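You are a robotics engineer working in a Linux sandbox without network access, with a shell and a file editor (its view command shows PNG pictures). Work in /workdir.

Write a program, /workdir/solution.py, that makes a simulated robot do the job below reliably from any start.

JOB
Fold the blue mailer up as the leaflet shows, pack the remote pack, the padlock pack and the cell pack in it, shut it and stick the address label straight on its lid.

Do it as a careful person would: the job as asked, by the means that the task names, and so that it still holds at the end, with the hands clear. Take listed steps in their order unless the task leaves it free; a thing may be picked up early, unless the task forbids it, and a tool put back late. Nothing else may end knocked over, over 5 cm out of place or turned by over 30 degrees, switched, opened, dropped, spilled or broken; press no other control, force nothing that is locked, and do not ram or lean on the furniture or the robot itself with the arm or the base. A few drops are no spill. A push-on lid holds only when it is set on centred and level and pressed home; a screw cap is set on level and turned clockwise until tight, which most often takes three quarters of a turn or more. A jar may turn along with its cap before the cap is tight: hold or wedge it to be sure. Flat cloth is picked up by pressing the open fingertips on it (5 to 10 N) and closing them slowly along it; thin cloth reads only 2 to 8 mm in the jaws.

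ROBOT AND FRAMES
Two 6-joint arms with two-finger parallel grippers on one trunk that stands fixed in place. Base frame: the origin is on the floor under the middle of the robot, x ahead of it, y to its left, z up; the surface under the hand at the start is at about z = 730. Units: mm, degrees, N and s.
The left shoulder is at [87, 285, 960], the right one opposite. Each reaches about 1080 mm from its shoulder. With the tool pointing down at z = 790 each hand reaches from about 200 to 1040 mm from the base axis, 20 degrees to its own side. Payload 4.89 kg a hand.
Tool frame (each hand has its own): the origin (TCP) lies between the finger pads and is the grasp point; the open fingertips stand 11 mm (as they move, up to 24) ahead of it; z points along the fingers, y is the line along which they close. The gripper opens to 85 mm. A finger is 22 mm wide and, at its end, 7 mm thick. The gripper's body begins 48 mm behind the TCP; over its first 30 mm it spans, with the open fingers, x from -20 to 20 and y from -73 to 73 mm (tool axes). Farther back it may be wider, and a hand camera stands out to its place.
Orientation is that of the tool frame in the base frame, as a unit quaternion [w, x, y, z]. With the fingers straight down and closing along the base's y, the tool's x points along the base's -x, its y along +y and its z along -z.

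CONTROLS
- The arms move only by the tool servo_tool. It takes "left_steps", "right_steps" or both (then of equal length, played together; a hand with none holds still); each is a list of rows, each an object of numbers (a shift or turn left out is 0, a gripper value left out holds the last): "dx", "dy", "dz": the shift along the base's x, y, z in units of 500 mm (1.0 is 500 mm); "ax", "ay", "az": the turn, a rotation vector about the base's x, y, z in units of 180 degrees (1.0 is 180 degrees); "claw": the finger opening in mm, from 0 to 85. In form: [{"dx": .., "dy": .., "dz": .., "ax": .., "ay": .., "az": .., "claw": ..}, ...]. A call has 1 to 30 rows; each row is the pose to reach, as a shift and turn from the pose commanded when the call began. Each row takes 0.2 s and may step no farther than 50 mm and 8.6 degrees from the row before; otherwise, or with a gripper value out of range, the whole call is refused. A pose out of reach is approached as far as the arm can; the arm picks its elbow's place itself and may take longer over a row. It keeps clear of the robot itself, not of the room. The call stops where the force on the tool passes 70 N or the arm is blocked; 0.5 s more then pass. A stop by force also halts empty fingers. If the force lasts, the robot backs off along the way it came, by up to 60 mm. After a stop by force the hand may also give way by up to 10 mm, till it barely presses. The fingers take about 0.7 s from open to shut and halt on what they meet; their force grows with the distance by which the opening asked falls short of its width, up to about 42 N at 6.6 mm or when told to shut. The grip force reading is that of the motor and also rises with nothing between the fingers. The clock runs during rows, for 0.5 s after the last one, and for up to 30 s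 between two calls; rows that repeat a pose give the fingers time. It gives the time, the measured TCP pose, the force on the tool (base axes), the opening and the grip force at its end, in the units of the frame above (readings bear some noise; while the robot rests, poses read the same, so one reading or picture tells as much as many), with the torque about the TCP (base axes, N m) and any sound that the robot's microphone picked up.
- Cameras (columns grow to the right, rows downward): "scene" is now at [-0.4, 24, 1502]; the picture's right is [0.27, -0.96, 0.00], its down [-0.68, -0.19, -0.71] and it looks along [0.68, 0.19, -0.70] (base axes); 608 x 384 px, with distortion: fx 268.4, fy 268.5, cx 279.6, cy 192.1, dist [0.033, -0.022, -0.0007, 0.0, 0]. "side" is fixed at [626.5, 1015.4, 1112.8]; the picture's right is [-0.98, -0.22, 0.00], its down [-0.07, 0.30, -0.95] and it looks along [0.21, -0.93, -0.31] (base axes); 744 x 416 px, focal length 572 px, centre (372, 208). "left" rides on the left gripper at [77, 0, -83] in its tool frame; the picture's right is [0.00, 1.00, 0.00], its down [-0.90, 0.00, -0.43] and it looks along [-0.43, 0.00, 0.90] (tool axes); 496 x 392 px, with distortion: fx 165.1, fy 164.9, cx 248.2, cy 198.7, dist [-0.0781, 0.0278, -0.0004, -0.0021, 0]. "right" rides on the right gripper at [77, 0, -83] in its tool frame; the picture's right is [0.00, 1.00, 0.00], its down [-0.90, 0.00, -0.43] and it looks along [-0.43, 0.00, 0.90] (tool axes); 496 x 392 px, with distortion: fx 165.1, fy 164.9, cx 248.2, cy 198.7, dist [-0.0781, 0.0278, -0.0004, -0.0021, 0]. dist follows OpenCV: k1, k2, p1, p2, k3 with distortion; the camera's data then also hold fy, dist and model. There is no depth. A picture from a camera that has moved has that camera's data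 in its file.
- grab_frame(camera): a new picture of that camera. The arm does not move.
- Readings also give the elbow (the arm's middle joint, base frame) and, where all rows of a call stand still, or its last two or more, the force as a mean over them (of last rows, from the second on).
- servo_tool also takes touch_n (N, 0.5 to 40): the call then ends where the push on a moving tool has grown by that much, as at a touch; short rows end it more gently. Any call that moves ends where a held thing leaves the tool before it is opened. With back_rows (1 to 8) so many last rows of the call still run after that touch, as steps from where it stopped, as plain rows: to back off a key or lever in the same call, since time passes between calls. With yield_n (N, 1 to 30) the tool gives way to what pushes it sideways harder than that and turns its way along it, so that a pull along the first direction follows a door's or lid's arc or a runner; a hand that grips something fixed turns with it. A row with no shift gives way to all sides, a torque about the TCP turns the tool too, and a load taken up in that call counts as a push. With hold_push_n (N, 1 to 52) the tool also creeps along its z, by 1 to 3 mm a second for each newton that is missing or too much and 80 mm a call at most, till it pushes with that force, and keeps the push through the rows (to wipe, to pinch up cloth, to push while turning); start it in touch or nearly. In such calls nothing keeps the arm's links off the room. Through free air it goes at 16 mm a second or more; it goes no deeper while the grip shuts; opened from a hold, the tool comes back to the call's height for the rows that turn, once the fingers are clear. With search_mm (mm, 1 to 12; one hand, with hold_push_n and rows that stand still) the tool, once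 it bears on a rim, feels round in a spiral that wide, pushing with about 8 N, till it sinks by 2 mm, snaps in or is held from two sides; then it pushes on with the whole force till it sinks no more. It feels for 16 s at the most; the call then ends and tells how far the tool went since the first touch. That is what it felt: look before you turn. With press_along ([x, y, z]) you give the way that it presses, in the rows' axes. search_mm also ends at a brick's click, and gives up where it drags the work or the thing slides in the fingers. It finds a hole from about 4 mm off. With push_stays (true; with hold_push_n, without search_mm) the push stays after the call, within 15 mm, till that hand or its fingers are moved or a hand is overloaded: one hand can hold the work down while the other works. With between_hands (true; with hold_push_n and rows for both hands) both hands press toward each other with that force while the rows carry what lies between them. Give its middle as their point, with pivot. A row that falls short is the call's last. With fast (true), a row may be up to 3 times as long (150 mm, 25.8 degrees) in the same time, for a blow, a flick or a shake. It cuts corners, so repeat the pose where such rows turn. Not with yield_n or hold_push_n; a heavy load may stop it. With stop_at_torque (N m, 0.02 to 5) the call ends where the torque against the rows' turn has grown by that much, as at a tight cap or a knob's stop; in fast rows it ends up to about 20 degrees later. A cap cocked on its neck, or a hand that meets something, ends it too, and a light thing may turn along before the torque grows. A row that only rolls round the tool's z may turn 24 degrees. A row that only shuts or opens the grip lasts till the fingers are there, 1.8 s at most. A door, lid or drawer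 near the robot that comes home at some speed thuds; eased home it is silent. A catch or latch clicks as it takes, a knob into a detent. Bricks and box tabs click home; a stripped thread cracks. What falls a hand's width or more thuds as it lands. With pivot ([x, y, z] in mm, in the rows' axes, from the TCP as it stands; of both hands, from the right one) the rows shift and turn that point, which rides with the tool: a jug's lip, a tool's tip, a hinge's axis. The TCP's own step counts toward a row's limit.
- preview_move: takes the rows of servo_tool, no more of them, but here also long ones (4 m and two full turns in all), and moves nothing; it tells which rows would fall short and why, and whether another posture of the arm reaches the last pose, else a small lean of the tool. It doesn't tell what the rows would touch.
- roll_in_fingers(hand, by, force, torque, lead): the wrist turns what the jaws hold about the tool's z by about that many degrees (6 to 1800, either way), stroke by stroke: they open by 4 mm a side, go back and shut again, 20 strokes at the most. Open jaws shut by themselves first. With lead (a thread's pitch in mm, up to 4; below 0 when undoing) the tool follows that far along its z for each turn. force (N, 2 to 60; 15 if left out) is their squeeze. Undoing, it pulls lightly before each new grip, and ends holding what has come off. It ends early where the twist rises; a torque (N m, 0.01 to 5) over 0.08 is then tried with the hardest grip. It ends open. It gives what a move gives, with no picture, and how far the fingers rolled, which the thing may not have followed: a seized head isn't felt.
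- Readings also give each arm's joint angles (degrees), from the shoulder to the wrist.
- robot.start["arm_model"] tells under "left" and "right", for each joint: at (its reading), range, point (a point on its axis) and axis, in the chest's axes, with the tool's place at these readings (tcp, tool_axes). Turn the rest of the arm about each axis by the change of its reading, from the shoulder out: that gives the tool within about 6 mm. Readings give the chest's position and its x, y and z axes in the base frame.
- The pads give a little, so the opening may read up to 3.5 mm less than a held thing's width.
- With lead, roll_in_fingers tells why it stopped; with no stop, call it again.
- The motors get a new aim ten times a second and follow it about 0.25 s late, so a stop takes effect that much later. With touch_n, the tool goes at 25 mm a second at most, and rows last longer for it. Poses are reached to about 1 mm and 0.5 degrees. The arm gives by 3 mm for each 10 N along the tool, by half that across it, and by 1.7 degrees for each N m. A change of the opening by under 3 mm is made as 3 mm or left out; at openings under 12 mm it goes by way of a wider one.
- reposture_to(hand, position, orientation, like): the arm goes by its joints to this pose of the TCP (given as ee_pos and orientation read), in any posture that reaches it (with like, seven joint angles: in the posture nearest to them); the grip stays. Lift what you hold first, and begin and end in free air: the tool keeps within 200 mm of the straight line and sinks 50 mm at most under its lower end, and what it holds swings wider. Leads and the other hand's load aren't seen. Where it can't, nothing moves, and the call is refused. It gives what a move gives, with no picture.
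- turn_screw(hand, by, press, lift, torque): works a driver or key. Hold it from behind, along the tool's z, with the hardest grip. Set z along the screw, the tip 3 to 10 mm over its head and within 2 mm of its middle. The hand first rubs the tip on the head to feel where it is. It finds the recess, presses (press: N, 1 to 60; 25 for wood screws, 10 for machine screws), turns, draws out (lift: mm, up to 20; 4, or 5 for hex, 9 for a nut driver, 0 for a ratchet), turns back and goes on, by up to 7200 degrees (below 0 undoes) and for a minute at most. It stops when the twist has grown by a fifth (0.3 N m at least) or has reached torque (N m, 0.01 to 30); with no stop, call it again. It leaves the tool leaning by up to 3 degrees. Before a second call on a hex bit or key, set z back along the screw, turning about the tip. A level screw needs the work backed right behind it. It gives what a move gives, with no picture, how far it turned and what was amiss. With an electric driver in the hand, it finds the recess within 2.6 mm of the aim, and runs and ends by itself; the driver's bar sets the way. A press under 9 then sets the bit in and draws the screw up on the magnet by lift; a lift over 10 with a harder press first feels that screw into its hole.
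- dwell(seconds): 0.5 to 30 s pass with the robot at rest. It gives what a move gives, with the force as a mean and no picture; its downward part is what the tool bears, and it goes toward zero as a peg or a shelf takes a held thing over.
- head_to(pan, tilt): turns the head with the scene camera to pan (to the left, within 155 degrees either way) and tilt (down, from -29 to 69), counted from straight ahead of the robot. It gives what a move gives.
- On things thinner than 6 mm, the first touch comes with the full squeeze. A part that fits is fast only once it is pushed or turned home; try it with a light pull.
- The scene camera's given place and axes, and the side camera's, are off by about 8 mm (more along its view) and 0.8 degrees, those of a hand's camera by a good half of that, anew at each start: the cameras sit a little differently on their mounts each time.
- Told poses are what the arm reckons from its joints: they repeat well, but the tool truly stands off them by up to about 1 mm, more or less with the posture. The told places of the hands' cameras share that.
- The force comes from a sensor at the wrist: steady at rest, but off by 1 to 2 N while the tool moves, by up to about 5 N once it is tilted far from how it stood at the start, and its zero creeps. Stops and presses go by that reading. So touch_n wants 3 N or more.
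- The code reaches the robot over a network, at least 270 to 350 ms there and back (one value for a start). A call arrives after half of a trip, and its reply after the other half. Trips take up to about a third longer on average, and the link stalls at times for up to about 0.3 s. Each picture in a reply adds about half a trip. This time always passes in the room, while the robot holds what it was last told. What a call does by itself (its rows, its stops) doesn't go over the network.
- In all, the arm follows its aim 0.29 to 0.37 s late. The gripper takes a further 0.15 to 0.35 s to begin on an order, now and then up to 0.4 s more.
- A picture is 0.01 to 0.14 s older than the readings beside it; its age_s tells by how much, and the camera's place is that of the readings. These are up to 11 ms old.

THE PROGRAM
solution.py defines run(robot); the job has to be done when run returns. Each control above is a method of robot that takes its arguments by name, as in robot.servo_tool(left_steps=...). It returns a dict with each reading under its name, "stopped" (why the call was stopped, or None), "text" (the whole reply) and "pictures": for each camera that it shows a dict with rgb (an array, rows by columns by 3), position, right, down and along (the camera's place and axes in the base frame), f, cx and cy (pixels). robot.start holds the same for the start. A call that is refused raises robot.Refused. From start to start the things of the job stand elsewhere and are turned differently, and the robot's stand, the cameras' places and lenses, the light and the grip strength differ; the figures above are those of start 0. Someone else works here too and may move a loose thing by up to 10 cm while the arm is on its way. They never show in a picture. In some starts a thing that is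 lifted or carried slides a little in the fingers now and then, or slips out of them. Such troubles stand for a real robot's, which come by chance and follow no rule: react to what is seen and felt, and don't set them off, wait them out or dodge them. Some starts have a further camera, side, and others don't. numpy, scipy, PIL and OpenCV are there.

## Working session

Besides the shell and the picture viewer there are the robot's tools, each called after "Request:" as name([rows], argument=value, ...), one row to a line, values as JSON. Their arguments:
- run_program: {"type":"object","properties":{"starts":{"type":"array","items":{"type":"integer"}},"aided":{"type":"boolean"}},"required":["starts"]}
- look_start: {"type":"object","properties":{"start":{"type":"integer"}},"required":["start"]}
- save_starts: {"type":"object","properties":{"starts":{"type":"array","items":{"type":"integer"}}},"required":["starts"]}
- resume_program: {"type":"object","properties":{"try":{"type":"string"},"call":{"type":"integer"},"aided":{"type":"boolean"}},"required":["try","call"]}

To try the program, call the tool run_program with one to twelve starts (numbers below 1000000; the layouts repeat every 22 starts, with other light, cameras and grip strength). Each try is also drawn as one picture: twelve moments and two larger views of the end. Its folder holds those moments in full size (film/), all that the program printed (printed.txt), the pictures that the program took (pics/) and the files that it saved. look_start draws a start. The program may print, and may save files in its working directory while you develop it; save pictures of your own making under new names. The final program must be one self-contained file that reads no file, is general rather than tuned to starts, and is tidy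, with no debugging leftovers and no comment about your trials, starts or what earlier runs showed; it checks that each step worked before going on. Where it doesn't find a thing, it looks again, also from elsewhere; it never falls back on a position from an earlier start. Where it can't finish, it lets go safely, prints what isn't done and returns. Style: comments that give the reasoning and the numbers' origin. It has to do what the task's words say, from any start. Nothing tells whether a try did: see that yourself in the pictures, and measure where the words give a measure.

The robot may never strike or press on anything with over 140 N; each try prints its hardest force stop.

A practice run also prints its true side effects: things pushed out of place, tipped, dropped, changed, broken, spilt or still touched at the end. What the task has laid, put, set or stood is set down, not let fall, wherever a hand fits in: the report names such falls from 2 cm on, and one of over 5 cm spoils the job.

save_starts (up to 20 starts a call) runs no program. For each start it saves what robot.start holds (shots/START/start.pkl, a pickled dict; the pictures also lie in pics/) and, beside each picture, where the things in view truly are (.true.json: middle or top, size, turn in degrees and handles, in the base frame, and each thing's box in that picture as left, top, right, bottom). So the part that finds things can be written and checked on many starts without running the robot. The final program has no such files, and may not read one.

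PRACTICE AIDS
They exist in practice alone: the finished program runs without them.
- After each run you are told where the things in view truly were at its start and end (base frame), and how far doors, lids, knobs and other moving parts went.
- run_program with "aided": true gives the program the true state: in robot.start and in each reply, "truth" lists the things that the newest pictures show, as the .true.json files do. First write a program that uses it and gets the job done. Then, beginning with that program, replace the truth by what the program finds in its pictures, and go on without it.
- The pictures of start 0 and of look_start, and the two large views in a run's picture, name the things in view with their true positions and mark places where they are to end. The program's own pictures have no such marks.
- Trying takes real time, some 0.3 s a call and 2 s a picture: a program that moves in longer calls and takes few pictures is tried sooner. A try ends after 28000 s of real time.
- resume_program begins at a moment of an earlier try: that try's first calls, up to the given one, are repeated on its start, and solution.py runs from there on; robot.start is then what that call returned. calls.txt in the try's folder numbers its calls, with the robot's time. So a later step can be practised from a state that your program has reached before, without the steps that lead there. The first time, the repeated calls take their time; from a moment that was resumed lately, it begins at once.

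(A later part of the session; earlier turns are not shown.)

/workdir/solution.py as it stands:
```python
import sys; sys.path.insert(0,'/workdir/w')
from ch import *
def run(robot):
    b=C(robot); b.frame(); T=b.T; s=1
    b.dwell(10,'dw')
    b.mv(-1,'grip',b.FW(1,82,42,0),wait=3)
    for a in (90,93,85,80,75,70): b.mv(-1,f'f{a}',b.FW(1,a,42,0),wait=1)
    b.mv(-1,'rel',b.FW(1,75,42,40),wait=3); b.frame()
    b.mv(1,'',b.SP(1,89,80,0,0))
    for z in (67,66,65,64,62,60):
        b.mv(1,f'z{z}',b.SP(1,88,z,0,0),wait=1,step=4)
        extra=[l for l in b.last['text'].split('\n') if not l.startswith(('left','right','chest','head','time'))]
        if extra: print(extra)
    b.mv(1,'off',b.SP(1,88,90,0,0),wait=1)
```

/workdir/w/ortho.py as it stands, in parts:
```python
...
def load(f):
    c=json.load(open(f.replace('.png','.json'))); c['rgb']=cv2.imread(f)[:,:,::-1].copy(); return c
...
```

```bash
cd /workdir; cat w/sim.py; cat w/ortho.py; cat w/mont.py; cat w/lg; cat w/last
```

```text
"""My own stand-in for planning: mailer + two floating grippers, arms only by IK."""
import mujoco, numpy as np, cv2
from scipy.spatial.transform import Rotation as Rot
A=lambda *x: np.array(x,float)
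def ik(h,p,R):
    s=1 if h=='left' else -1; z=R[:,2]; W3=np.array(p)-242*z; c=A(60,420*s,960); d=W3-c; r=np.hypot(*d[:2])
    psi=np.arctan2(d[1],d[0])+s*np.arcsin(134/r); f=A(np.cos(psi),np.sin(psi),0); n=A(-f[1],f[0],0)
    a6=np.cross(z,n); sn=np.linalg.norm(a6); a6/=sn; W2=W3-100*a6; e=W2-c; x,y=e@f,e[2]; D=np.hypot(x,y)
    slack=817.3-D; D=min(D,817.2); t=np.arctan2(y,x)+np.arccos((425**2+D*D-392.3**2)/(2*425*D))
    E=c+425*(f*np.cos(t)+A(0,0,np.sin(t))); m=-s*n; W1=W2-127*m
    q7=np.degrees(np.arctan2(np.cross(a6,-R[:,0])@z,a6@-R[:,0]))
    caps=dict(upper=(c+138*m,E+138*m,56),elbow=(E-45*m,E+190*m,58),fore=(E+7*m,W1,42),w1=(W1-45*m,W2,41),w2=(W2-50*a6,W3,40),w3=(W3-50*z,W3+100*z,40),grip=(W3+100*z,W3+150*z,40))
    cam=np.array(p)+R@A(80,0,-92); caps['cam']=(cam-R[:,1]*8,cam+R[:,1]*8,24)
    return slack,sn,q7,caps
def segd(a,b,c,d):
    t=np.linspace(0,1,25)[:,None]; P=a+(b-a)*t; e=d-c; k=np.clip((P-c)@e/(e@e),0,1)[:,None]
    return np.linalg.norm(P-c-k*e,axis=1).min()
def armgap(cl,cr):
    return min((segd(a[0],a[1],b[0],b[1])-a[2]-b[2],i,j) for i,a in cl.items() for j,b in cr.items() if i not in('upper','elbow') or j not in('upper','elbow'))
PAN={}
def build(x,y,yaw,edge=610):
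    meshes=[]
    def mesh(name,poly,rgb='.25 .42 .65 1',t=1.5):
        v=' '.join(f'{a/1e3} {b/1e3} {z/1e3}' for a,b in poly for z in(-t,t)); meshes.append(f'<mesh name="{name}" vertex="{v}"/>')
        return f'<geom name="{name}" type="mesh" mesh="{name}" class="card" rgba="{rgb}"/>'
    def body(name,pos,axis,L,poly,kids='',rgb='.25 .42 .65 1'):
        PAN[name]=L
        return f'<body name="{name}" pos="{pos[0]/1e3} {pos[1]/1e3} 0"><joint name="{name}" axis="{axis}" damping="{L*6e-6}" frictionloss="{L*4e-5}" armature="2e-5" stiffness="1"/>{mesh(name,poly,rgb)}{kids}</body>'
    rect=lambda a,b,c,d:[(a,c),(b,c),(b,d),(a,d)]
    def sides(f): return ''.join(f(s,'left' if s>0 else 'right') for s in(1,-1))
    ear=lambda k,nm:sides(lambda s,n:body(f'{n} {nm} ear',(0,s*89.8),f'{s} 0 0',57,[(k*a,s*b) for a,b in[(2.5,0),(2.5,42),(5,46),(43,46),(57.5,22),(58.5,0)]],rgb='.2 .6 .6 1'))
    front=body('front wall',(-51.4,0),'0 1 0',180,rect(-62,0,-89.8,89.8),ear(-1,'front'))
    wings=sides(lambda s,n:body(f'{n} lid wing',(0,s*81.8),f'{s} 0 0',93,[(a,s*b) for a,b in[(2,0),(5,14),(14,29),(28,43),(46.5,53.5),(76,53.5),(95,0)]],rgb='.5 .4 .7 1'))
    tuck=body('tuck',(101.7,0),'0 -1 0',154,[(0,-77),(40,-77),(53,-71),(59,-57),(59,57),(53,71),(40,77),(0,77)],rgb='.5 .4 .7 1')
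    back=body('back wall',(51.4,0),'0 -1 0',180,rect(0,62.4,-89.8,89.8),ear(1,'back')+body('lid',(62.4,0),'0 -1 0',164,rect(0,101.7,-81.8,81.8),wings+tuck,'.35 .5 .8 1'))
    def side(s,n):
        inner=body(f'{n} inner wall',(0,s*6.6),f'{s} 0 0',97,[(-48.7,0),(48.7,0),(45,s*61.2),(-45,s*61.2)],rgb='.4 .6 .85 1')
        top=body(f'{n} wall top',(0,s*63),f'{s} 0 0',97,rect(-48.7,48.7,0,s*6.6),inner)
        return body(f'{n} outer wall',(0,s*93.4),f'{s} 0 0',105,rect(-52.5,52.5,0,s*63),top)
    mail=f'<body name="base" pos="{x/1e3} {y/1e3} .7315" euler="0 0 {yaw}"><freejoint/>{mesh("base",rect(-51.4,51.4,-93.4,93.4))}{front}{back}{sides(side)}</body>'
    def grip(h):
        def fing(s):
            e=f'euler="0 0 {0 if s>0 else 180}"'; n=f'{h}{s}'
            return f'''<body {e} gravcomp="1"><body pos="0 .0132 -.0775" gravcomp="1"><joint name="{n}a" class="f"/><geom class="g" name="{n}link" type="box" size=".0195 .005 .030" pos="0 .0185 .022" euler="-40 0 0"/>
            <body pos="0 .037 .044" gravcomp="1"><joint name="{n}b" class="f"/><geom class="g" name="{n}fol" type="box" size=".0135 .013 .006" pos="0 .009 -.003" euler="-20 0 0"/>
            <geom class="g" name="{n}pad" type="box" size=".011 .0035 .01875" pos="0 -.0042 .02575" rgba=".6 .6 .6 1"/></body></body>
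            <body pos="0 .0306 -.0835" gravcomp="1"><joint name="{n}c" class="f"/><geom class="g" name="{n}drv" type="box" size=".009 .02 .006" pos="0 .016 -.002"/><geom class="g" name="{n}cpl" type="box" size=".0135 .006 .027" pos="0 .0346 .0197" euler="-7 0 0"/></body></body>'''
        return f'''<body name="m{h}" mocap="true"/><body name="{h}" gravcomp="1"><freejoint name="{h}"/><inertial pos="0 0 0" mass="1" diaginertia=".006 .006 .006"/>
        <body gravcomp="1"><geom class="g" name="{h}palm" type="box" size=".02 .04 .014" pos="0 0 -.076"/></body><body gravcomp="1"><geom class="g" name="{h}body" type="cylinder" size=".039 .045" pos="0 0 -.127"/></body><body gravcomp="1"><geom class="g" name="{h}w3" type="cylinder" size=".04 .06" pos="0 0 -.232" rgba=".6 .8 .9 1"/></body>
        <body gravcomp="1"><geom class="g" name="{h}cam" type="box" size=".021 .021 .012" pos=".082 0 -.094" euler="0 -25.5 0" rgba=".5 .1 .1 1"/></body><body gravcomp="1"><geom class="g" name="{h}brk" type="capsule" size=".007" fromto=".035 0 -.135 .08 0 -.105"/></body>{fing(1)}{fing(-1)}</body>'''
    act=''.join(f'<position joint="{h}{s}{j}" kp="{60 if j=="b" else 25}" kv=".2" forcerange="{"-9 9" if j=="b" else "-2.3 2.3"}"/>' for h in('left','right') for s in(1,-1) for j in 'ac')
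    eq=''.join(f'<joint joint1="{h}{s}b" joint2="{h}{s}a" polycoef="0 -1 0 0 0" solref=".003 1" solimp=".99 .999 .001"/>' for h in('left','right') for s in(1,-1))
    return f'''<mujoco><option timestep=".001" integrator="implicitfast" cone="elliptic" impratio="10"/>
    <default><geom solref=".003 1" solimp=".97 .995 .001"/><default class="card"><geom density="160" friction=".37" contype="1" conaffinity="7"/></default>
    <default class="g"><geom rgba=".25 .25 .25 1" friction=".55" contype="2" conaffinity="4" mass=".02"/></default><default class="f"><joint axis="1 0 0" armature=".003" damping=".05"/></default></default>
    <asset>{"".join(meshes)}</asset><worldbody><geom name="table" type="box" size=".3 .7 .015" pos="{edge/1e3+.3} -.1 .715" rgba=".8 .68 .5 1" friction=".37" contype="4" conaffinity="0"/>{mail}{grip("left")}{grip("right")}</worldbody>
    <contact>{"".join(f'<exclude body1="{n} outer wall" body2="{n} inner wall"/>' for n in("left","right"))}</contact><equality>{eq}</equality><actuator>{act}</actuator></mujoco>'''
def wang(w): return np.arctan2(37,44)-np.arcsin((37-(85-w)/2)/57.5)
class Fake:
    class Refused(Exception): pass
    def __init__(s,x=690,y=200,yaw=0,edge=610,angles={},quiet=False):
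        s.m=m=mujoco.MjModel.from_xml_string(build(x,y,yaw,edge)); s.d=d=mujoco.MjData(m); s.t=0; s.shots=[]; s.notes=[]
        s.names=list(PAN); s.qa=np.array([m.joint(n).qposadr[0] for n in s.names]); s.ji=np.array([m.joint(n).id for n in s.names]); s.L=np.array([PAN[n] for n in s.names])
        s.mx=np.zeros(len(s.qa)); s.mn=s.mx.copy(); s.latch={}
        for n,(a,mx) in angles.items(): i=s.names.index(n); d.qpos[s.qa[i]]=np.radians(a); s.mx[i]=mx
        s.cmd={'left':[A(540,400,1000),np.diag([-1.,1,-1]),85.],'right':[A(560,-100,1000),np.diag([-1.,1,-1]),85.]}
        s.aim={h:[v[0].copy(),v[1].copy(),v[2]] for h,v in s.cmd.items()}
        for h,v in s.cmd.items(): d.joint(h).qpos[:]=[*v[0]/1e3,0,0,1,0]
        s.F={h:np.zeros(3) for h in s.cmd}; mujoco.mj_forward(m,d); s.reset(); s.run(0.3); s.start=s.read()
    def reset(s): s.worst={'gap':(999,),'slack':(999,),'sing':(9,),'q7':0}; s.touch={}
    def crease(s):
        q=np.degrees(s.d.qpos[s.qa]); s.mx=np.maximum(s.mx,q); s.mn=np.minimum(s.mn,q)
        rest=lambda a:np.interp(a,[0,8,22,55,87,136,180],[0,0,7,25,43,75,102])
        r=rest(s.mx)-rest(-s.mn); big=np.maximum(s.mx,-s.mn); M=np.interp(big,[0,8,14,40,180],[0,.13,.18,.16,.17])*s.L/180
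        k=np.where(big<8,.13/8*s.L/180,M/np.maximum(big-rest(big),1))
        for n,v in s.latch.items(): i=s.names.index(n); r[i]=v; k[i]=.1
        s.m.qpos_spring[s.qa]=np.radians(r); s.m.jnt_stiffness[s.ji]=np.degrees(k)
        for n in('left','right'):
            a=[q[s.names.index(f'{n} {x}')] for x in('outer wall','wall top','inner wall')]
            if abs(a[0]-90)<5 and abs(sum(a)-270)<3 and f'{n} outer wall' not in s.latch:
                s.notes.append('click'); s.latch.update({f'{n} {x}':90 for x in('outer wall','wall top','inner wall')})
    def pose(s,h): b=s.d.body(h); return b.xpos*1e3,b.xmat.reshape(3,3).copy()
    def run(s,T,frm=None):
        m,d=s.m,s.d; n=int(round(T/.004)); rv={h:Rot.from_matrix(s.cmd[h][1]@frm[h][1].T).as_rotvec() for h in frm or{}}
        Q=np.zeros(4);q0=np.zeros(4);dq=np.zeros(4);e=np.zeros(3);Qs={}
        for h in s.cmd:
            R=Rot.from_rotvec(np.outer(np.arange(1,n+1)/n,rv[h]))*Rot.from_matrix(frm[h][1]) if h in rv else Rot.from_matrix(np.tile(s.cmd[h][1],(n,1,1)))
            Qs[h]=R.as_quat()[:,[3,0,1,2]]
        for i in range(n):
            for k,(h,(p,R,w)) in enumerate(s.cmd.items()):
                if h in rv: p=frm[h][0]+(p-frm[h][0])*(i+1)/n
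                b=d.body(h); j=d.joint(h); Rb=b.xmat.reshape(3,3); err=p/1e3-b.xpos; z=Rb[:,2]
                F=6700*err-3400*z*(z@err)-130*j.qvel[:3]; mujoco.mju_subQuat(e,Qs[h][i],b.xquat)
                d.xfrc_applied[b.id]=np.r_[F,Rb@(34*e-.8*j.qvel[3:])]; s.F[h]=-F
                s.aim[h][2]+=np.clip(w-s.aim[h][2],-.5,.5); d.ctrl[4*k:4*k+4]=wang(s.aim[h][2])
            s.crease(); mujoco.mj_step(m,d,4)
        s.t+=T; f=np.zeros(6)
        for i,c in enumerate(d.contact):
            a,b=m.geom(c.geom1).name,m.geom(c.geom2).name
            if (a[-3:] in('pad','fol','ink','cpl','drv','alm','ody','cam','brk','tw3'))!=(b[-3:] in('pad','fol','ink','cpl','drv','alm','ody','cam','brk','tw3')):
                mujoco.mj_contactForce(m,d,i,f); key='~'.join(sorted((a,b))).replace('left','L').replace('right','R').replace('-1','').replace('1','').replace(' ',''); s.touch[key]=max(s.touch.get(key,0),f[0])
        K={h:ik(h,*s.cmd[h][:2]) for h in s.cmd}
        s.worst['gap']=min(s.worst['gap'],armgap(K['left'][3],K['right'][3]))
        if np.linalg.norm(s.cmd['left'][0]-s.cmd['right'][0])<300:
            if not hasattr(s,'G'):
                s.G=[[g for g in range(m.ngeom) if m.geom(g).name.startswith(h) and ' ' not in m.geom(g).name] for h in s.cmd]; s.GP={}
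                for g in s.G[0]+s.G[1]:
                    z=m.geom_size[g]; t=m.geom_type[g]
                    if t==6: P=np.array(np.meshgrid(*[np.linspace(-x,x,max(2,int(x/.008)+1)) for x in z])).reshape(3,-1).T
                    else: P=np.array([(z[0]*np.cos(a),z[0]*np.sin(a),h) for a in np.arange(16)*np.pi/8 for h in np.linspace(-z[1],z[1],6)])
                    s.GP[g]=P
            from scipy.spatial import cKDTree
            W=[[(s.GP[g]@d.geom_xmat[g].reshape(3,3).T+d.geom_xpos[g],g) for g in G] for G in s.G]
            P=[np.vstack([w[0] for w in x]) for x in W]; I=[np.concatenate([[w[1]]*len(w[0]) for w in x]) for x in W]
            D,j=cKDTree(P[1]).query(P[0]); i=D.argmin()
            s.worst['gap']=min(s.worst['gap'],(1e3*D[i]-4,m.geom(I[0][i]).name,m.geom(I[1][j[i]]).name))
        for h in K: s.worst['q7']=max(s.worst['q7'],abs(K[h][2])); s.worst['slack']=min(s.worst['slack'],(K[h][0],h)); s.worst['sing']=min(s.worst['sing'],(K[h][1],h))
    def read(s,stopped=None):
        r=dict(stopped=stopped,time_s=s.t,text='\n'.join('sound '+n for n in s.notes),pictures={}); s.notes=[]
        for h in s.cmd:
            p,R=s.pose(h); r[h+'_ee_pos']=list(p); r[h+'_orientation']=list(s.d.body(h).xquat); r[h+'_contact_force']=list(s.F[h])
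            r[h+'_grip_width']=sum(42.5-37+57.5*np.sin(np.arctan2(37,44)-s.d.joint(f'{h}{k}a').qpos[0]) for k in(1,-1))
        p,R=s.pose('base')
        r['truth']=[dict(name='blue mailer',centre=list(p),yaw=np.degrees(np.arctan2(R[1,0],R[0,0]))-90,tilt=round(np.degrees(np.arccos(min(1,R[2,2])))))]+[dict(name='blue mailer '+n,now=np.degrees(s.d.qpos[a])) for n,a in zip(s.names,s.qa)]
        return r
    def report(s):
        w=s.worst; o=f" gap{w['gap'][0]:.0f}{w['gap'][1:]}"*bool(w['gap'][0]<30)+f" slack{w['slack'][0]:.0f}{w['slack'][1][0] if len(w['slack'])>1 else ''}"*bool(w['slack'][0]<40)+f" sing{w['sing'][0]:.2f}"*bool(w['sing'][0]<.4)
        o+=f" q7={w['q7']:.0f}"*bool(w['q7']>150)+' '+' '.join(f'{k}:{v:.0f}' for k,v in s.touch.items() if v>.3); s.reset(); return o
    def servo_tool(s,left_steps=None,right_steps=None,touch_n=None,**kw):
        S={h:v for h,v in(('left',left_steps),('right',right_steps)) if v}; c0={h:list(s.cmd[h]) for h in S}; F0={h:s.F[h].copy() for h in S}
        for i in range(len(next(iter(S.values())))):
            new={}
            for h,v in S.items():
                r=v[i]; new[h]=[c0[h][0]+500*A(*(r.get(k,0) for k in('dx','dy','dz'))),Rot.from_rotvec(np.pi*A(*(r.get(k,0) for k in('ax','ay','az')))).as_matrix()@c0[h][1],r.get('claw',s.cmd[h][2])]
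            n=max(1,int(max(np.linalg.norm(new[h][0]-s.cmd[h][0]) for h in S)/1)) if touch_n else 1; old={h:list(s.cmd[h]) for h in S}
            for j in range(1,n+1):
                frm={h:list(s.cmd[h]) for h in S}
                for h in S: s.cmd[h]=[old[h][0]+(new[h][0]-old[h][0])*j/n,*new[h][1:]]
                s.run(.2 if n==1 else .04,frm)
                if touch_n and any(np.linalg.norm(s.F[h]-F0[h])>touch_n+3.3 for h in S):
                    for h in s.cmd: s.cmd[h][0]=s.pose(h)[0]
                    s.run(.3); return s.read('stopped in touch')
        s.run(.3); return s.read()
    def dwell(s,seconds): s.run(min(seconds,1)); return s.read()
    def view(s,az,el,ctr=None,W=400,H=330,span=420):
        ctr=s.pose('base')[0]+A(0,0,60) if ctr is None else ctr; a,e=np.radians([az,el]); f=-A(np.cos(a)*np.cos(e),np.sin(a)*np.cos(e),np.sin(e)); r=np.cross(f,[0,0,1]); r/=np.linalg.norm(r); dn=np.cross(f,r)
        X,Y=np.meshgrid((np.arange(W)-W/2)*span/W,(np.arange(H)-H/2)*span/W); V=f*1500+X[...,None]*r+Y[...,None]*dn; V/=np.linalg.norm(V,axis=2,keepdims=True)
        g=np.zeros(W*H,np.int32); D=np.zeros(W*H); N=np.zeros((W*H,3)); o=(ctr-1500*f)/1e3; V=V.reshape(-1,3)
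        for i in range(W*H): mujoco.mj_ray(s.m,s.d,o,V[i],None,1,-1,g[i:i+1],N[i])
        sh=.55+.45*np.abs(N.reshape(-1,3)@(A(.3,.5,.8))); im=np.where(g[:,None]<0,1,s.m.geom_rgba[g,:3]*sh[:,None]).reshape(H,W,3); g=g.reshape(H,W)
        im[1:,1:][(g[1:,1:]!=g[:-1,1:])|(g[1:,1:]!=g[1:,:-1])]*=.4
        return (np.clip(im,0,1)[...,::-1]*255).astype(np.uint8)
    def grab_frame(s,camera): return dict(s.read(),pictures={camera:None})
    def snap(s,tag,views=((150,25),)):
        for v in views:
            im=s.view(*v).copy(); cv2.putText(im,tag,(4,14),0,.5,(0,0,200)); s.shots.append(im)
    def sheet(s,f='/workdir/w/m.jpg',cols=4):
        I=s.shots+[s.shots[0]*0]*(-len(s.shots)%cols); cv2.imwrite(f,np.vstack([np.hstack(I[i:i+cols]) for i in range(0,len(I),cols)]))
import json,numpy as np,cv2
def load(f):
    c=json.load(open(f.replace('.png','.json'))); c['rgb']=cv2.imread(f)[:,:,::-1].copy(); return c
def proj(c,P):
    d=P-np.array(c['position']); z=d@np.array(c['along'])
    x=d@np.array(c['right'])/z; y=d@np.array(c['down'])/z
    k1,k2,p1,p2,k3=c.get('dist',[0]*5); r2=x*x+y*y; g=1+k1*r2+k2*r2*r2+k3*r2**3
    xd=x*g+2*p1*x*y+p2*(r2+2*x*x); yd=y*g+p1*(r2+2*y*y)+2*p2*x*y
    return np.stack([c['f']*xd+c['cx'],c.get('fy',c['f'])*yd+c['cy']],-1)
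def ortho(c,ctr,yaw,z,ur,vr,s):
    u=np.arange(ur[1],ur[0],-1/s); v=np.arange(vr[1],vr[0],-1/s)
    U,V=np.meshgrid(u,v,indexing='ij'); a=np.radians(yaw)
    P=np.stack([ctr[0]+U*np.cos(a)-V*np.sin(a),ctr[1]+U*np.sin(a)+V*np.cos(a),U*0+z],-1)
    p=proj(c,P).astype(np.float32)
    return cv2.remap(c['rgb'],p[...,0],p[...,1],cv2.INTER_CUBIC)
def grid(im,ur,vr,s,st=20):
    im=im.copy()
    for u in range(int(np.ceil(ur[0]/st))*st,ur[1],st):
        y=int((ur[1]-u)*s); cv2.putText(im,str(u),(0,y+4),0,.4,(255,0,0))
        for v in range(int(np.ceil(vr[0]/st))*st,vr[1],st):
            x=int((vr[1]-v)*s); cv2.circle(im,(x,y),1,(255,0,0),-1); cv2.putText(im,str(v),(x-12,12),0,.4,(255,0,0))
    return im
import sys
from PIL import Image, ImageDraw
def mont(files,out,cols=3,scale=1.0,rot=False):
    ims=[Image.open(f).convert('RGB') for f in files]
    ims=[i.resize((int(i.width*scale),int(i.height*scale)),Image.LANCZOS) for i in ims]
    if rot: ims=[i.rotate(180) for i in ims]
    w=max(i.width for i in ims);h=max(i.height for i in ims)
    W=Image.new('RGB',(w*cols,h*((len(ims)+cols-1)//cols)))
    for k,i in enumerate(ims):
        ImageDraw.Draw(i).text((3,3),files[k].split('/')[-1],fill=(255,0,0))
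        W.paste(i,((k%cols)*w,(k//cols)*h))
    W.save(out)
if __name__=='__main__':
    mont(sys.argv[4:],sys.argv[1],int(sys.argv[2]),abs(float(sys.argv[3])),float(sys.argv[3])<0)
#!/bin/bash
D=$(/workdir/w/last ${1:-1}); echo $D; sed -E 's/the force on the tool changed.*asked[^M]*/touch /' $D/log.txt; tail -8 $D/printed.txt | cut -c1-300
#!/bin/bash
ls -d /workdir/runs/* | sort | tail -${1:-1} | head -1
```

View /workdir/start0/pics/000_scene.png

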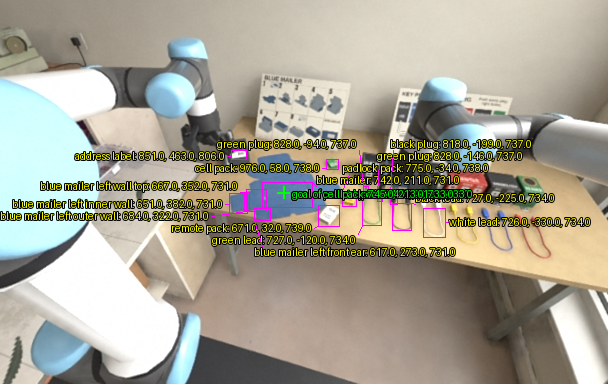

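View /workdir/start0/pics/000_side.png

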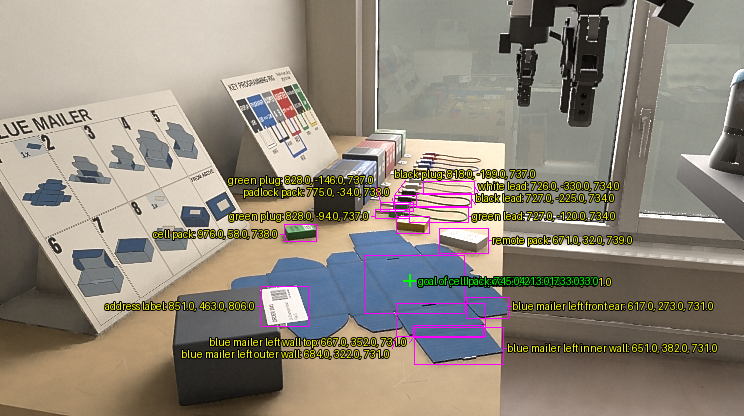

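```bash
cd /workdir; ls runs; for r in 015 017 018 019; do echo == $r; cat runs/${r}_start2/log.txt | cut -c1-220; done; cat runs/010_start2/solution.py
```

```text
003_start2
004_start2
005_start2
006_start2
007_start2
008_start2
009_start2
010_start2
011_start2
012_start2
013_start2
014_start2
015_start2
016_start2
017_start2
018_start2
019_start2
== 015
#1 clear L(-80,230,200)F(0,0,-1)w0 R(68,-40,114)F(0,0,-1)w50 M(-6,1,2)y-1 
#4 pinchf L(-74,229,200)F(0,0,0)w0 R(-93,-34,2)F(0,0,-4)w3 M(0,1,2)y-1 
#6 ear L(-77,62,54)F(0,1,1)w0 R(-93,-35,47)F(0,0,-6)w3 M(0,0,43)y-1 t3 LfE=166 f=-2
#7 earoff L(-78,145,119)F(0,-2,0)w0 R(-93,-34,47)F(0,0,-5)w3 M(0,0,43)y-1 t3 LfE=88 f=-2
#8 lifted L(10,249,7)F(0,-3,0)w0 R(-93,-35,47)F(0,1,-5)w3 M(0,0,43)y-1 t3 LfE=88 f=-2
#10 under L(10,214,6)F(1,-2,0)w0 R(-93,-34,47)F(0,0,-5)w3 M(0,1,43)y-1 t3 LfE=88 f=-2
#11 lower L(10,206,23)F(0,-2,-2)w0 R(-93,-35,2)F(0,-1,-2)w3 M(0,-1,2)y-1 LI=6 LO=13 LT=7 LfE=88
#12 up L(10,110,107)F(0,-1,0)w0 R(-93,-35,2)F(0,0,-4)w3 M(0,-1,2)y-1 LI=6 LO=78 LT=7 LfE=88
#13 back L(10,223,81)F(1,-2,0)w0 R(-93,-35,2)F(0,0,-4)w3 M(0,0,2)y-1 LO=37 LfE=88
#15 pinch L(1,167,74)F(0,-2,0)w3 R(-93,-35,2)F(0,0,-4)w3 M(0,0,2)y-1 LO=44 LfE=88
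#16 bend0.25 L(0,162,75)F(0,-1,1)w3 R(-93,-35,2)F(1,0,-4)w3 M(0,0,2)y-1 LI=16 LO=37 LT=14 LfE=88
#17 bend0.5 L(1,155,70)F(-1,1,2)w3 R(-93,-35,2)F(1,0,-4)w3 M(0,0,2)y-1 LI=45 LO=29 LT=14 LfE=88
#18 bend0.75 L(0,146,60)F(0,3,3)w3 R(-94,-35,2)F(0,-2,-4)w3 M(0,-1,2)y-1 LI=75 LO=21 LT=13 LfE=88
#19 bend1 L(0,138,45)F(1,4,3)w3 R(-94,-36,2)F(-1,-3,-4)w3 M(0,-1,2)y-1 LI=105 LO=14 LT=12 LfE=88
#21 ease L(1,132,80)F(0,2,1)w3 R(-93,-35,2)F(0,-2,-5)w3 M(0,-1,2)y-1 LI=64 LO=42 LT=3 LfE=88
#22 open L(1,131,80)F(0,1,0)w40 R(-93,-35,2)F(0,0,-5)w3 M(0,0,2)y-1 LI=57 LO=38 LT=2 LfE=88
#23 free L(0,115,128)F(0,0,0)w40 R(-93,-35,2)F(0,0,-5)w3 M(0,0,2)y-1 LI=55 LO=36 LfE=88
#25 front L(0,115,128)F(0,0,0)w40 R(-51,-34,44)F(0,0,1)w3 M(1,1,2)y-1 LI=55 LO=35 LfE=88 f=89
#27 r1 L(0,69,79)F(1,0,-1)w85 R(-51,-35,44)F(0,-2,2)w3 M(1,1,2)y-1 LI=55 LO=89 LfE=89 f=89
#29 x90 L(1,69,58)F(0,0,1)w56 R(-51,-35,44)F(0,-1,1)w3 M(1,0,2)y-1 LI=86 LO=90 LT=6 LfE=90 f=89
#30 x135 L(1,75,35)F(1,2,3)w39 R(-51,-36,44)F(0,-2,0)w3 M(1,0,1)y-1 LI=124 LO=90 LT=10 LfE=90 f=89
#32 w30 L(0,80,32)F(0,1,2)w30 R(-51,-35,44)F(0,-1,0)w3 STOP:row 4 (left hand): the held thing left the tool; the commanded pose is now the  M(1,0,2)y-1 LI=136 LO=90 LT=9 LfE=90 f=89
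#33 w24 L(-1,84,32)F(1,2,1)w23 R(-51,-36,44)F(-1,-2,0)w3 M(1,0,2)y-1 LI=139 LO=90 LT=15 LfE=90 f=89
#34 w18 L(0,86,32)F(-1,-1,0)w20 R(-51,-35,44)F(1,1,0)w3 M(1,1,2)y-1 LI=135 LO=90 LT=24 LfE=90 f=89
#35 w14 L(-1,88,32)F(-1,-1,0)w16 R(-51,-35,44)F(0,2,0)w3 M(1,1,2)y-1 LI=131 LO=90 LT=35 LfE=90 f=89
#36 w10 L(-1,90,31)F(-1,-2,0)w12 R(-51,-35,44)F(0,2,0)w3 M(1,1,2)y-1 LI=127 LO=90 LT=46 LfE=90 f=89
#37 w0 L(0,91,31)F(-1,0,0)w9 R(-51,-35,44)F(0,-1,0)w3 M(1,0,2)y-1 LI=123 LO=90 LT=56 LfE=90 f=89
#39 open L(0,90,32)F(0,-1,1)w30 R(-51,-35,44)F(0,0,0)w3 M(1,1,2)y-1 LI=118 LO=89 LT=41 LfE=89 f=89
#40 away L(0,91,110)F(0,0,-1)w30 R(-51,-35,44)F(1,0,0)w3 M(1,0,2)y-1 LI=79 LO=52 LT=27 LfE=88 f=89
#41 rel L(0,91,110)F(0,0,0)w30 R(-51,-35,43)F(0,-1,0)w60 M(26,1,2)y-1 LI=79 LO=52 LT=27 LfE=88 f=52
== 017
#1 lifted L(10,249,8)F(0,-3,0)w0 R(-93,-35,46)F(0,-1,-5)w3 M(0,0,44)y-1 t3 LfE=88 f=-2
#2 under L(10,208,8)F(1,-2,0)w0 R(-93,-35,46)F(0,-1,-4)w3 M(0,0,44)y-1 t3 LfE=88 f=-2
#3 lower L(11,208,14)F(1,-2,-1)w0 R(-93,-35,2)F(0,0,-4)w3 M(0,-1,2)y-1 LI=5 LO=11 LT=6 LfE=88
#4 front L(10,208,14)F(0,-2,-1)w0 R(-51,-35,44)F(0,0,1)w3 M(1,0,2)y-1 LI=6 LO=11 LT=6 LfE=88 f=89
#5 up L(0,99,108)F(1,-1,0)w0 R(-51,-35,44)F(-1,-1,2)w3 M(0,0,2)y-1 LI=6 LO=84 LT=6 LfE=89 f=90
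#6 open L(0,120,85)F(0,-2,0)w68 R(-51,-35,44)F(-1,0,0)w3 M(0,0,2)y-1 LI=4 LO=86 LT=5 LfE=89 f=90
#7 x30 L(0,95,79)F(0,-1,1)w68 R(-51,-35,44)F(0,-1,1)w3 M(1,0,2)y-1 LI=13 LO=90 LT=16 LfE=90 f=90
#8 x50 L(0,76,74)F(0,-1,1)w68 R(-51,-35,44)F(-1,-1,0)w3 M(1,0,2)y-1 LI=13 LO=90 LT=35 LfE=90 f=90
#9 two L(0,73,68)F(0,0,1)w68 R(-51,-35,44)F(0,-2,0)w3 M(1,0,2)y-1 LI=13 LO=90 LT=45 LfE=90 f=90
#10 x90 L(0,68,56)F(0,-1,1)w58 R(-51,-35,44)F(-1,0,2)w3 M(0,1,2)y-1 LI=11 LO=90 LT=76 LfE=90 f=90
#11 x135 L(0,75,36)F(0,2,4)w38 R(-51,-36,44)F(-1,-3,1)w3 M(1,-1,2)y-2 LI=32 LO=90 LT=100 LfE=90 f=90
#13 w30 L(1,80,33)F(1,0,0)w30 R(-51,-35,44)F(0,-1,1)w3 STOP:row 3 (left hand): the held thing left the tool; the commanded pose is now the  M(0,0,2)y-1 LI=45 LO=90 LT=100 LfE=90 f=90
#14 w24 L(0,83,33)F(1,1,3)w23 R(-51,-36,44)F(-1,-2,1)w3 M(0,0,2)y-1 LI=55 LO=90 LT=100 LfE=90 f=90
#15 w18 L(0,86,32)F(-1,0,0)w20 R(-51,-35,44)F(1,0,0)w3 M(0,1,2)y-1 LI=61 LO=90 LT=99 LfE=90 f=90
#16 w14 L(-1,87,33)F(0,-3,0)w19 R(-51,-34,44)F(0,2,1)w3 M(0,1,2)y-1 LI=68 LO=89 LT=94 LfE=89 f=90
#17 w10 L(-1,88,32)F(-1,-5,2)w19 R(-51,-34,44)F(1,4,0)w3 M(0,2,2)y-1 LI=72 LO=89 LT=92 LfE=89 f=90
#18 w0 L(0,88,32)F(-1,-5,2)w18 R(-51,-34,44)F(1,4,0)w3 M(0,2,2)y-1 LI=74 LO=89 LT=90 LfE=89 f=90
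#20 open L(0,90,32)F(0,-1,0)w31 R(-51,-35,44)F(0,1,1)w3 M(0,1,2)y-1 LI=69 LO=89 LT=89 LfE=89 f=90
#21 away L(-1,90,110)F(0,0,0)w30 R(-51,-35,44)F(0,0,1)w3 M(1,0,2)y-1 LI=42 LO=52 LT=58 LfE=88 f=90
#24 rel L(-1,90,110)F(0,0,0)w30 R(-52,-35,43)F(0,0,0)w60 M(26,2,2)y0 LI=42 LO=52 LT=58 LfE=88 f=52
== 018
#1 down L(-1,78,10)F(0,0,2)w35 R(-51,-35,44)F(1,0,-1)w3 M(0,0,2)y-1 LI=54 LO=90 LT=100 LfE=90 f=90
#2 w28 L(0,81,9)F(0,0,0)w29 R(-51,-35,44)F(0,0,1)w3 M(0,0,2)y-1 LI=62 LO=90 LT=98 LfE=90 f=90
#3 w22 L(0,84,10)F(0,0,0)w22 R(-51,-35,44)F(0,0,0)w3 M(0,0,2)y-1 LI=84 LO=89 LT=83 LfE=89 f=90
#4 w16 L(0,87,10)F(-1,0,2)w16 R(-51,-35,44)F(0,0,0)w3 M(1,0,2)y-1 LI=99 LO=89 LT=73 LfE=89 f=90
#5 w10 L(0,90,10)F(1,1,2)w9 R(-51,-35,44)F(0,-1,0)w3 M(0,0,2)y-1 LI=108 LO=90 LT=72 LfE=90 f=90
#6 w0 L(0,90,10)F(0,0,2)w9 R(-51,-35,44)F(0,0,0)w3 M(0,0,2)y-1 LI=106 LO=90 LT=75 LfE=90 f=90
#9 open L(0,90,9)F(0,0,0)w30 R(-51,-35,45)F(0,0,1)w3 M(1,0,2)y-1 LI=100 LO=90 LT=79 LfE=90 f=90
#10 away L(0,90,110)F(0,1,0)w30 R(-51,-35,44)F(0,0,0)w3 M(1,0,2)y-1 LI=100 LO=90 LT=80 LfE=90 f=90
#13 rel L(0,90,110)F(0,0,0)w30 R(-51,-35,44)F(0,0,0)w60 M(8,1,2)y-1 LI=99 LO=90 LT=80 LfE=89 f=82
== 019
#1 dw L(-8,89,110)F(0,0,0)w30 R(-59,-36,44)F(0,0,0)w60 M(0,0,2)y-1 LI=99 LO=90 LT=80 f=82
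#2 grip L(-8,89,110)F(0,0,0)w30 R(-57,-35,43)F(0,0,-2)w3 M(0,0,2)y-1 LI=99 LO=90 LT=80 f=82
#3 f90 L(-8,89,110)F(0,0,0)w30 R(-51,-35,43)F(1,-1,0)w3 |heard: click M(1,0,2)y-1 LI=99 LO=90 LT=80 f=89
#4 f93 L(-8,89,110)F(0,0,0)w30 R(-49,-36,44)F(-1,0,2)w3 M(1,-1,2)y-1 LI=99 LO=90 LT=80 f=91
#5 f85 L(-8,89,110)F(0,0,0)w30 R(-55,-35,43)F(0,0,0)w3 M(0,0,5)y-1 t3 LI=99 LO=90 LT=80 f=89
#6 f80 L(-8,89,110)F(0,0,0)w30 R(-59,-35,43)F(2,-1,-1)w3 M(-2,0,9)y-1 t8 LI=99 LO=90 LT=80 f=88
#7 f75 L(-8,89,110)F(0,0,0)w30 R(-62,-36,42)F(0,0,0)w3 M(-2,-1,13)y-1 t13 LI=99 LO=90 LT=80 f=88
#8 f70 L(-8,89,110)F(0,0,0)w30 R(-65,-36,41)F(1,0,1)w3 M(-3,-1,17)y-1 t18 LI=99 LO=90 LT=80 f=88
#9 rel L(-8,89,110)F(0,0,0)w30 R(-63,-35,43)F(0,-1,0)w40 M(-10,0,2)y-1 LI=99 LO=90 LT=80 f=88
#11 z67 L(0,88,68)F(-1,0,0)w0 R(-53,-35,43)F(0,0,0)w40 M(0,0,2)y-1 LI=99 LO=90 LT=80 f=88
#12 z66 L(0,88,67)F(0,0,0)w0 R(-53,-35,43)F(0,0,0)w40 M(0,0,2)y-1 LI=99 LO=90 LT=80 f=88
#13 z65 L(0,88,66)F(-1,0,3)w0 R(-53,-35,43)F(0,0,0)w40 M(0,0,2)y-1 LI=99 LO=90 LT=80 f=88
#14 z64 L(0,87,66)F(-1,0,5)w0 R(-53,-35,43)F(-1,0,0)w40 M(0,0,1)y-1 LI=99 LO=90 LT=80 f=88
#15 z62 L(0,87,66)F(-2,0,9)w0 R(-53,-35,43)F(0,0,0)w40 M(0,0,1)y-1 LI=95 LO=90 LT=84 f=88
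#16 z60 L(0,87,65)F(-3,0,11)w0 R(-53,-35,43)F(0,0,0)w40 M(0,0,1)y-1 LI=90 LO=90 LT=89 f=88
#17 off L(0,88,90)F(0,0,0)w0 R(-52,-35,42)F(0,-1,-1)w40 M(0,0,1)y-1 LI=90 LO=90 LT=89 f=88
import sys; sys.path.insert(0,'/workdir/w')
from lib import *
def run(robot):
    b=B(robot); b.frame(); T=b.T
    RR=rx(35)@rz(90)@DOWN      # right hand leans to the right
    b.go(right=T((70,-30,100),RR,85),left=T((-220,40,150),ry(-50)@rz(-90)@DOWN,0))
    b.go(right=T((70,-30,14),RR,85))
    b.go('press',right=T((70,-30,2),RR,85),step=2,wait=2)
    b.go('drag',right=T((-20,0,2),RR,85),left=T((-260,70,100),ry(-50)@rz(-90)@DOWN,0),step=10,wait=2)
    b.frame(); p=b.tip('right')
    b.go('press',right=T((p[0],p[1],-4),RR,85),step=2,wait=2)
    v=25; at=(0,7,0)
    def Q(a,r=45):
        t=np.interp(a,[0,60,100,130],[55,45,25,10])
        return T((-51.4-r*cosd(a)-1.3*sind(a),v,1+r*sind(a)-1.3*cosd(a)),ry(-t)@rz(-90)@DOWN,0,at)
    b.go(left=T((-135,v,-18),ry(-55)@rz(-90)@DOWN,0,at))
    b.go('under',left=Q(-20),wait=2); b.pic()
    cur=-20
    for a in (-10,-5,0,5,10,15,20,30,45,60,90,110,130,150,170):
        b.go(f'to{a}',left=[Q(x) for x in range(cur,a+1,5)],step=8,wait=3); cur=a
        if a in(90,130,170): b.pic()
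        if a>=20:
            for d in (15,30,45,60,75,90):
                c=max(a-d,-20)
                b.go(f' off{c}',left=[Q(x) for x in range(cur,c-1,-5)],step=8,wait=3); cur=c
                if np.linalg.norm(b.last['left_contact_force'])<0 or c==-20: break
    b.dwell(5,'dw'); b.dwell(20,'dw')
```

```bash
cd /workdir; cat shots/0/pics/*scene.true.json | python3 -c "
import json,sys
d=json.load(sys.stdin)
L=d if isinstance(d,list) else d.get('things',d)
for t in L: print(json.dumps(t)[:420])
"; cat runs/019_start2/printed.txt | tail -20; ls runs/019_start2; python3 -c "import matplotlib; print(matplotlib.__version__)"
```

```text
{"name": "blue mailer", "centre": [742.0, 211.0, 731.0], "size": [186.0, 103.0, 3.0], "yaw": -62.0, "tilt": 0, "foot_top_z": [730.0, 733.0], "box": [262, 182, 312, 207]}
{"name": "remote pack", "centre": [671.0, 32.0, 739.0], "size": [46.0, 76.0, 18.0], "yaw": 67.0, "tilt": 0, "foot_top_z": [730.0, 748.0], "box": [318, 205, 339, 226]}
{"name": "blue mailer inside", "top": [745.0, 213.0, 733.0], "size": [142.0, 76.0], "yaw": -62.0}
{"name": "padlock pack", "centre": [775.0, -34.0, 738.0], "size": [40.0, 58.0, 17.0], "yaw": 85.0, "tilt": 0, "foot_top_z": [730.0, 747.0], "box": [342, 191, 356, 206]}
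{"name": "cell pack", "centre": [976.0, 58.0, 738.0], "size": [36.0, 54.0, 16.0], "yaw": -58.0, "tilt": 0, "foot_top_z": [730.0, 746.0], "box": [326, 159, 338, 169]}
{"name": "address label", "centre": [851.0, 463.0, 806.0], "size": [89.0, 44.0, 0.0], "yaw": -62.0, "tilt": 0, "foot_top_z": [805.0, 806.0], "box": [231, 150, 246, 159]}
{"name": "green lead", "centre": [727.0, -120.0, 734.0], "corners": [[681.0, -143.0, 732.0], [794.0, -146.0, 737.0], [794.0, -94.0, 737.0], [681.0, -97.0, 732.0]], "top_z": 738.0, "box": [362, 198, 381, 225]}
{"name": "black lead", "centre": [727.0, -225.0, 734.0], "corners": [[681.0, -248.0, 732.0], [794.0, -251.0, 737.0], [794.0, -199.0, 737.0], [681.0, -202.0, 732.0]], "top_z": 738.0, "box": [392, 203, 411, 230]}
{"name": "blue mailer left inner wall", "centre": [651.0, 382.0, 731.0], "handles": [[641.0, 403.0, 731.0]], "moves": "turns", "axis": [0.88, 0.47, 0.0], "pivot": [666.0, 355.0, 731.0], "now": -0.0, "shut_open": [90.0, 0.0], "box": [229, 193, 247, 213]}
{"name": "blue mailer left wall top", "centre": [667.0, 352.0, 731.0], "moves": "turns", "axis": [0.88, 0.47, 0.0], "pivot": [669.0, 349.0, 731.0], "now": -0.0, "shut_open": [90.0, 0.0], "box": [244, 192, 249, 210]}
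{"name": "blue mailer left front ear", "centre": [617.0, 273.0, 731.0], "handles": [[613.0, 289.0, 731.0]], "moves": "turns", "axis": [0.88, 0.47, 0.0], "pivot": [626.0, 251.0, 731.0], "now": -0.0, "shut_open": [90.0, 0.0], "box": [254, 208, 270, 220]}
{"name": "blue mailer left outer wall", "centre": [684.0, 322.0, 731.0], "moves": "turns", "axis": [0.88, 0.47, 0.0], "pivot": [698.0, 294.0, 731.0], "now": -0.0, "shut_open": [90.0, 0.0], "box": [246, 189, 266, 211]}
{"name": "white lead", "centre": [726.0, -330.0, 734.0], "corners": [[681.0, -353.0, 732.0], [794.0, -356.0, 737.0], [794.0, -304.0, 737.0], [681.0, -307.0, 732.0]], "top_z": 738.0, "box": [423, 208, 445, 237]}
{"name": "green plug", "centre": [828.0, -146.0, 737.0], "size": [17.0, 15.0, 72.0], "yaw": -90.0, "tilt": 90, "foot_top_z": [730.0, 745.0], "box": [377, 193, 382, 201]}
{"name": "black plug", "centre": [818.0, -199.0, 737.0], "size": [17.0, 15.0, 52.0], "yaw": -90.0, "tilt": 90, "foot_top_z": [730.0, 745.0], "box": [390, 194, 397, 204]}
{"name": "green plug", "centre": [828.0, -94.0, 737.0], "size": [17.0, 15.0, 72.0], "yaw": -90.0, "tilt": 90, "foot_top_z": [730.0, 745.0], "box": [363, 186, 368, 198]}
calls.txt
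film
film.png
log.txt
printed.txt
solution.pyTraceback (most recent call last):
  File "<string>", line 1, in <module>
    import matplotlib; print(matplotlib.__version__)
    ^^^^^^^^^^^^^^^^^
ModuleNotFoundError: No module named 'matplotlib'
```

```bash
cd /workdir/w; cat > lay.py <<'E'
import json,glob,numpy as np,cv2
sc=.42
def P(x,y): return (int((660-y)*sc),int((1130-x)*sc))
half=[(-113.4,0),(-113.4,89.8),(-109,112),(-94,136),(-54,136),(-52.5,93),(-52.5,156),(-45,224),(45,224),(52.5,156),(52.5,93),(54,136),(94,136),(109,112),(113.8,85),(160,135),(190,135),(209,82),(268,71),(274,0)]
out=np.array(half+[(u,-v) for u,v in half[::-1]])
def poly(im,pts,c,yaw,col,fill=False):
    a=np.radians(yaw);R=np.array([[np.cos(a),-np.sin(a)],[np.sin(a),np.cos(a)]]);q=np.array([P(*p) for p in np.array(pts)@R.T+c[:2]])
    (cv2.fillPoly(im,[q],col) if fill else cv2.polylines(im,[q],True,col))
ims=[]
for n in range(22):
    T={}
    for f in glob.glob(f'../shots/{n}/pics/*.true.json'):
        d=json.load(open(f)); d=d if isinstance(d,list) else d['things']
        for t in d: T[t['name']+str(t.get('centre'))]=t
    im=np.full((245,360,3),255,np.uint8); cv2.putText(im,str(n),(3,14),0,.5,(0,0,0))
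    cv2.line(im,P(610,545),P(610,-200),(0,0,0))
    for y in range(-100,600,100): cv2.putText(im,str(y),(P(0,y)[0]-10,242),0,.3,(0,0,0))
    for x in range(700,1100,100): cv2.putText(im,str(x),(0,P(x,0)[1]),0,.3,(0,0,0))
    for t in T.values():
        nm=t['name']
        if nm=='blue mailer': poly(im,out,t['centre'],t['yaw']+90,(230,190,150),True)
    for t in T.values():
        nm=t['name']
        if nm.startswith('blue'): continue
        if 'corners' in t: cv2.polylines(im,[np.array([P(*c[:2]) for c in t['corners']])],True,(0,0,255))
        elif 'size' in t and 'centre' in t:
            a,b=t['size'][0]/2,t['size'][1]/2
            if t.get('tilt',0)>45: a,b=t['size'][0]/2,t['size'][2]/2
            poly(im,[(a,b),(a,-b),(-a,-b),(-a,b)],t['centre'],t['yaw'],(0,160,0) if 'pack' in nm else (200,0,200) if 'label' in nm else (0,0,255),'pack' in nm)
    poly(im,out,(690,210),0,(120,120,120))
    ims.append(im)
ims+=[ims[0]*0]*3
cv2.imwrite('lay.png',np.vstack([np.hstack(ims[i:i+5]) for i in range(0,25,5)]))
E
python3 lay.py
```

```text
(no output)
```

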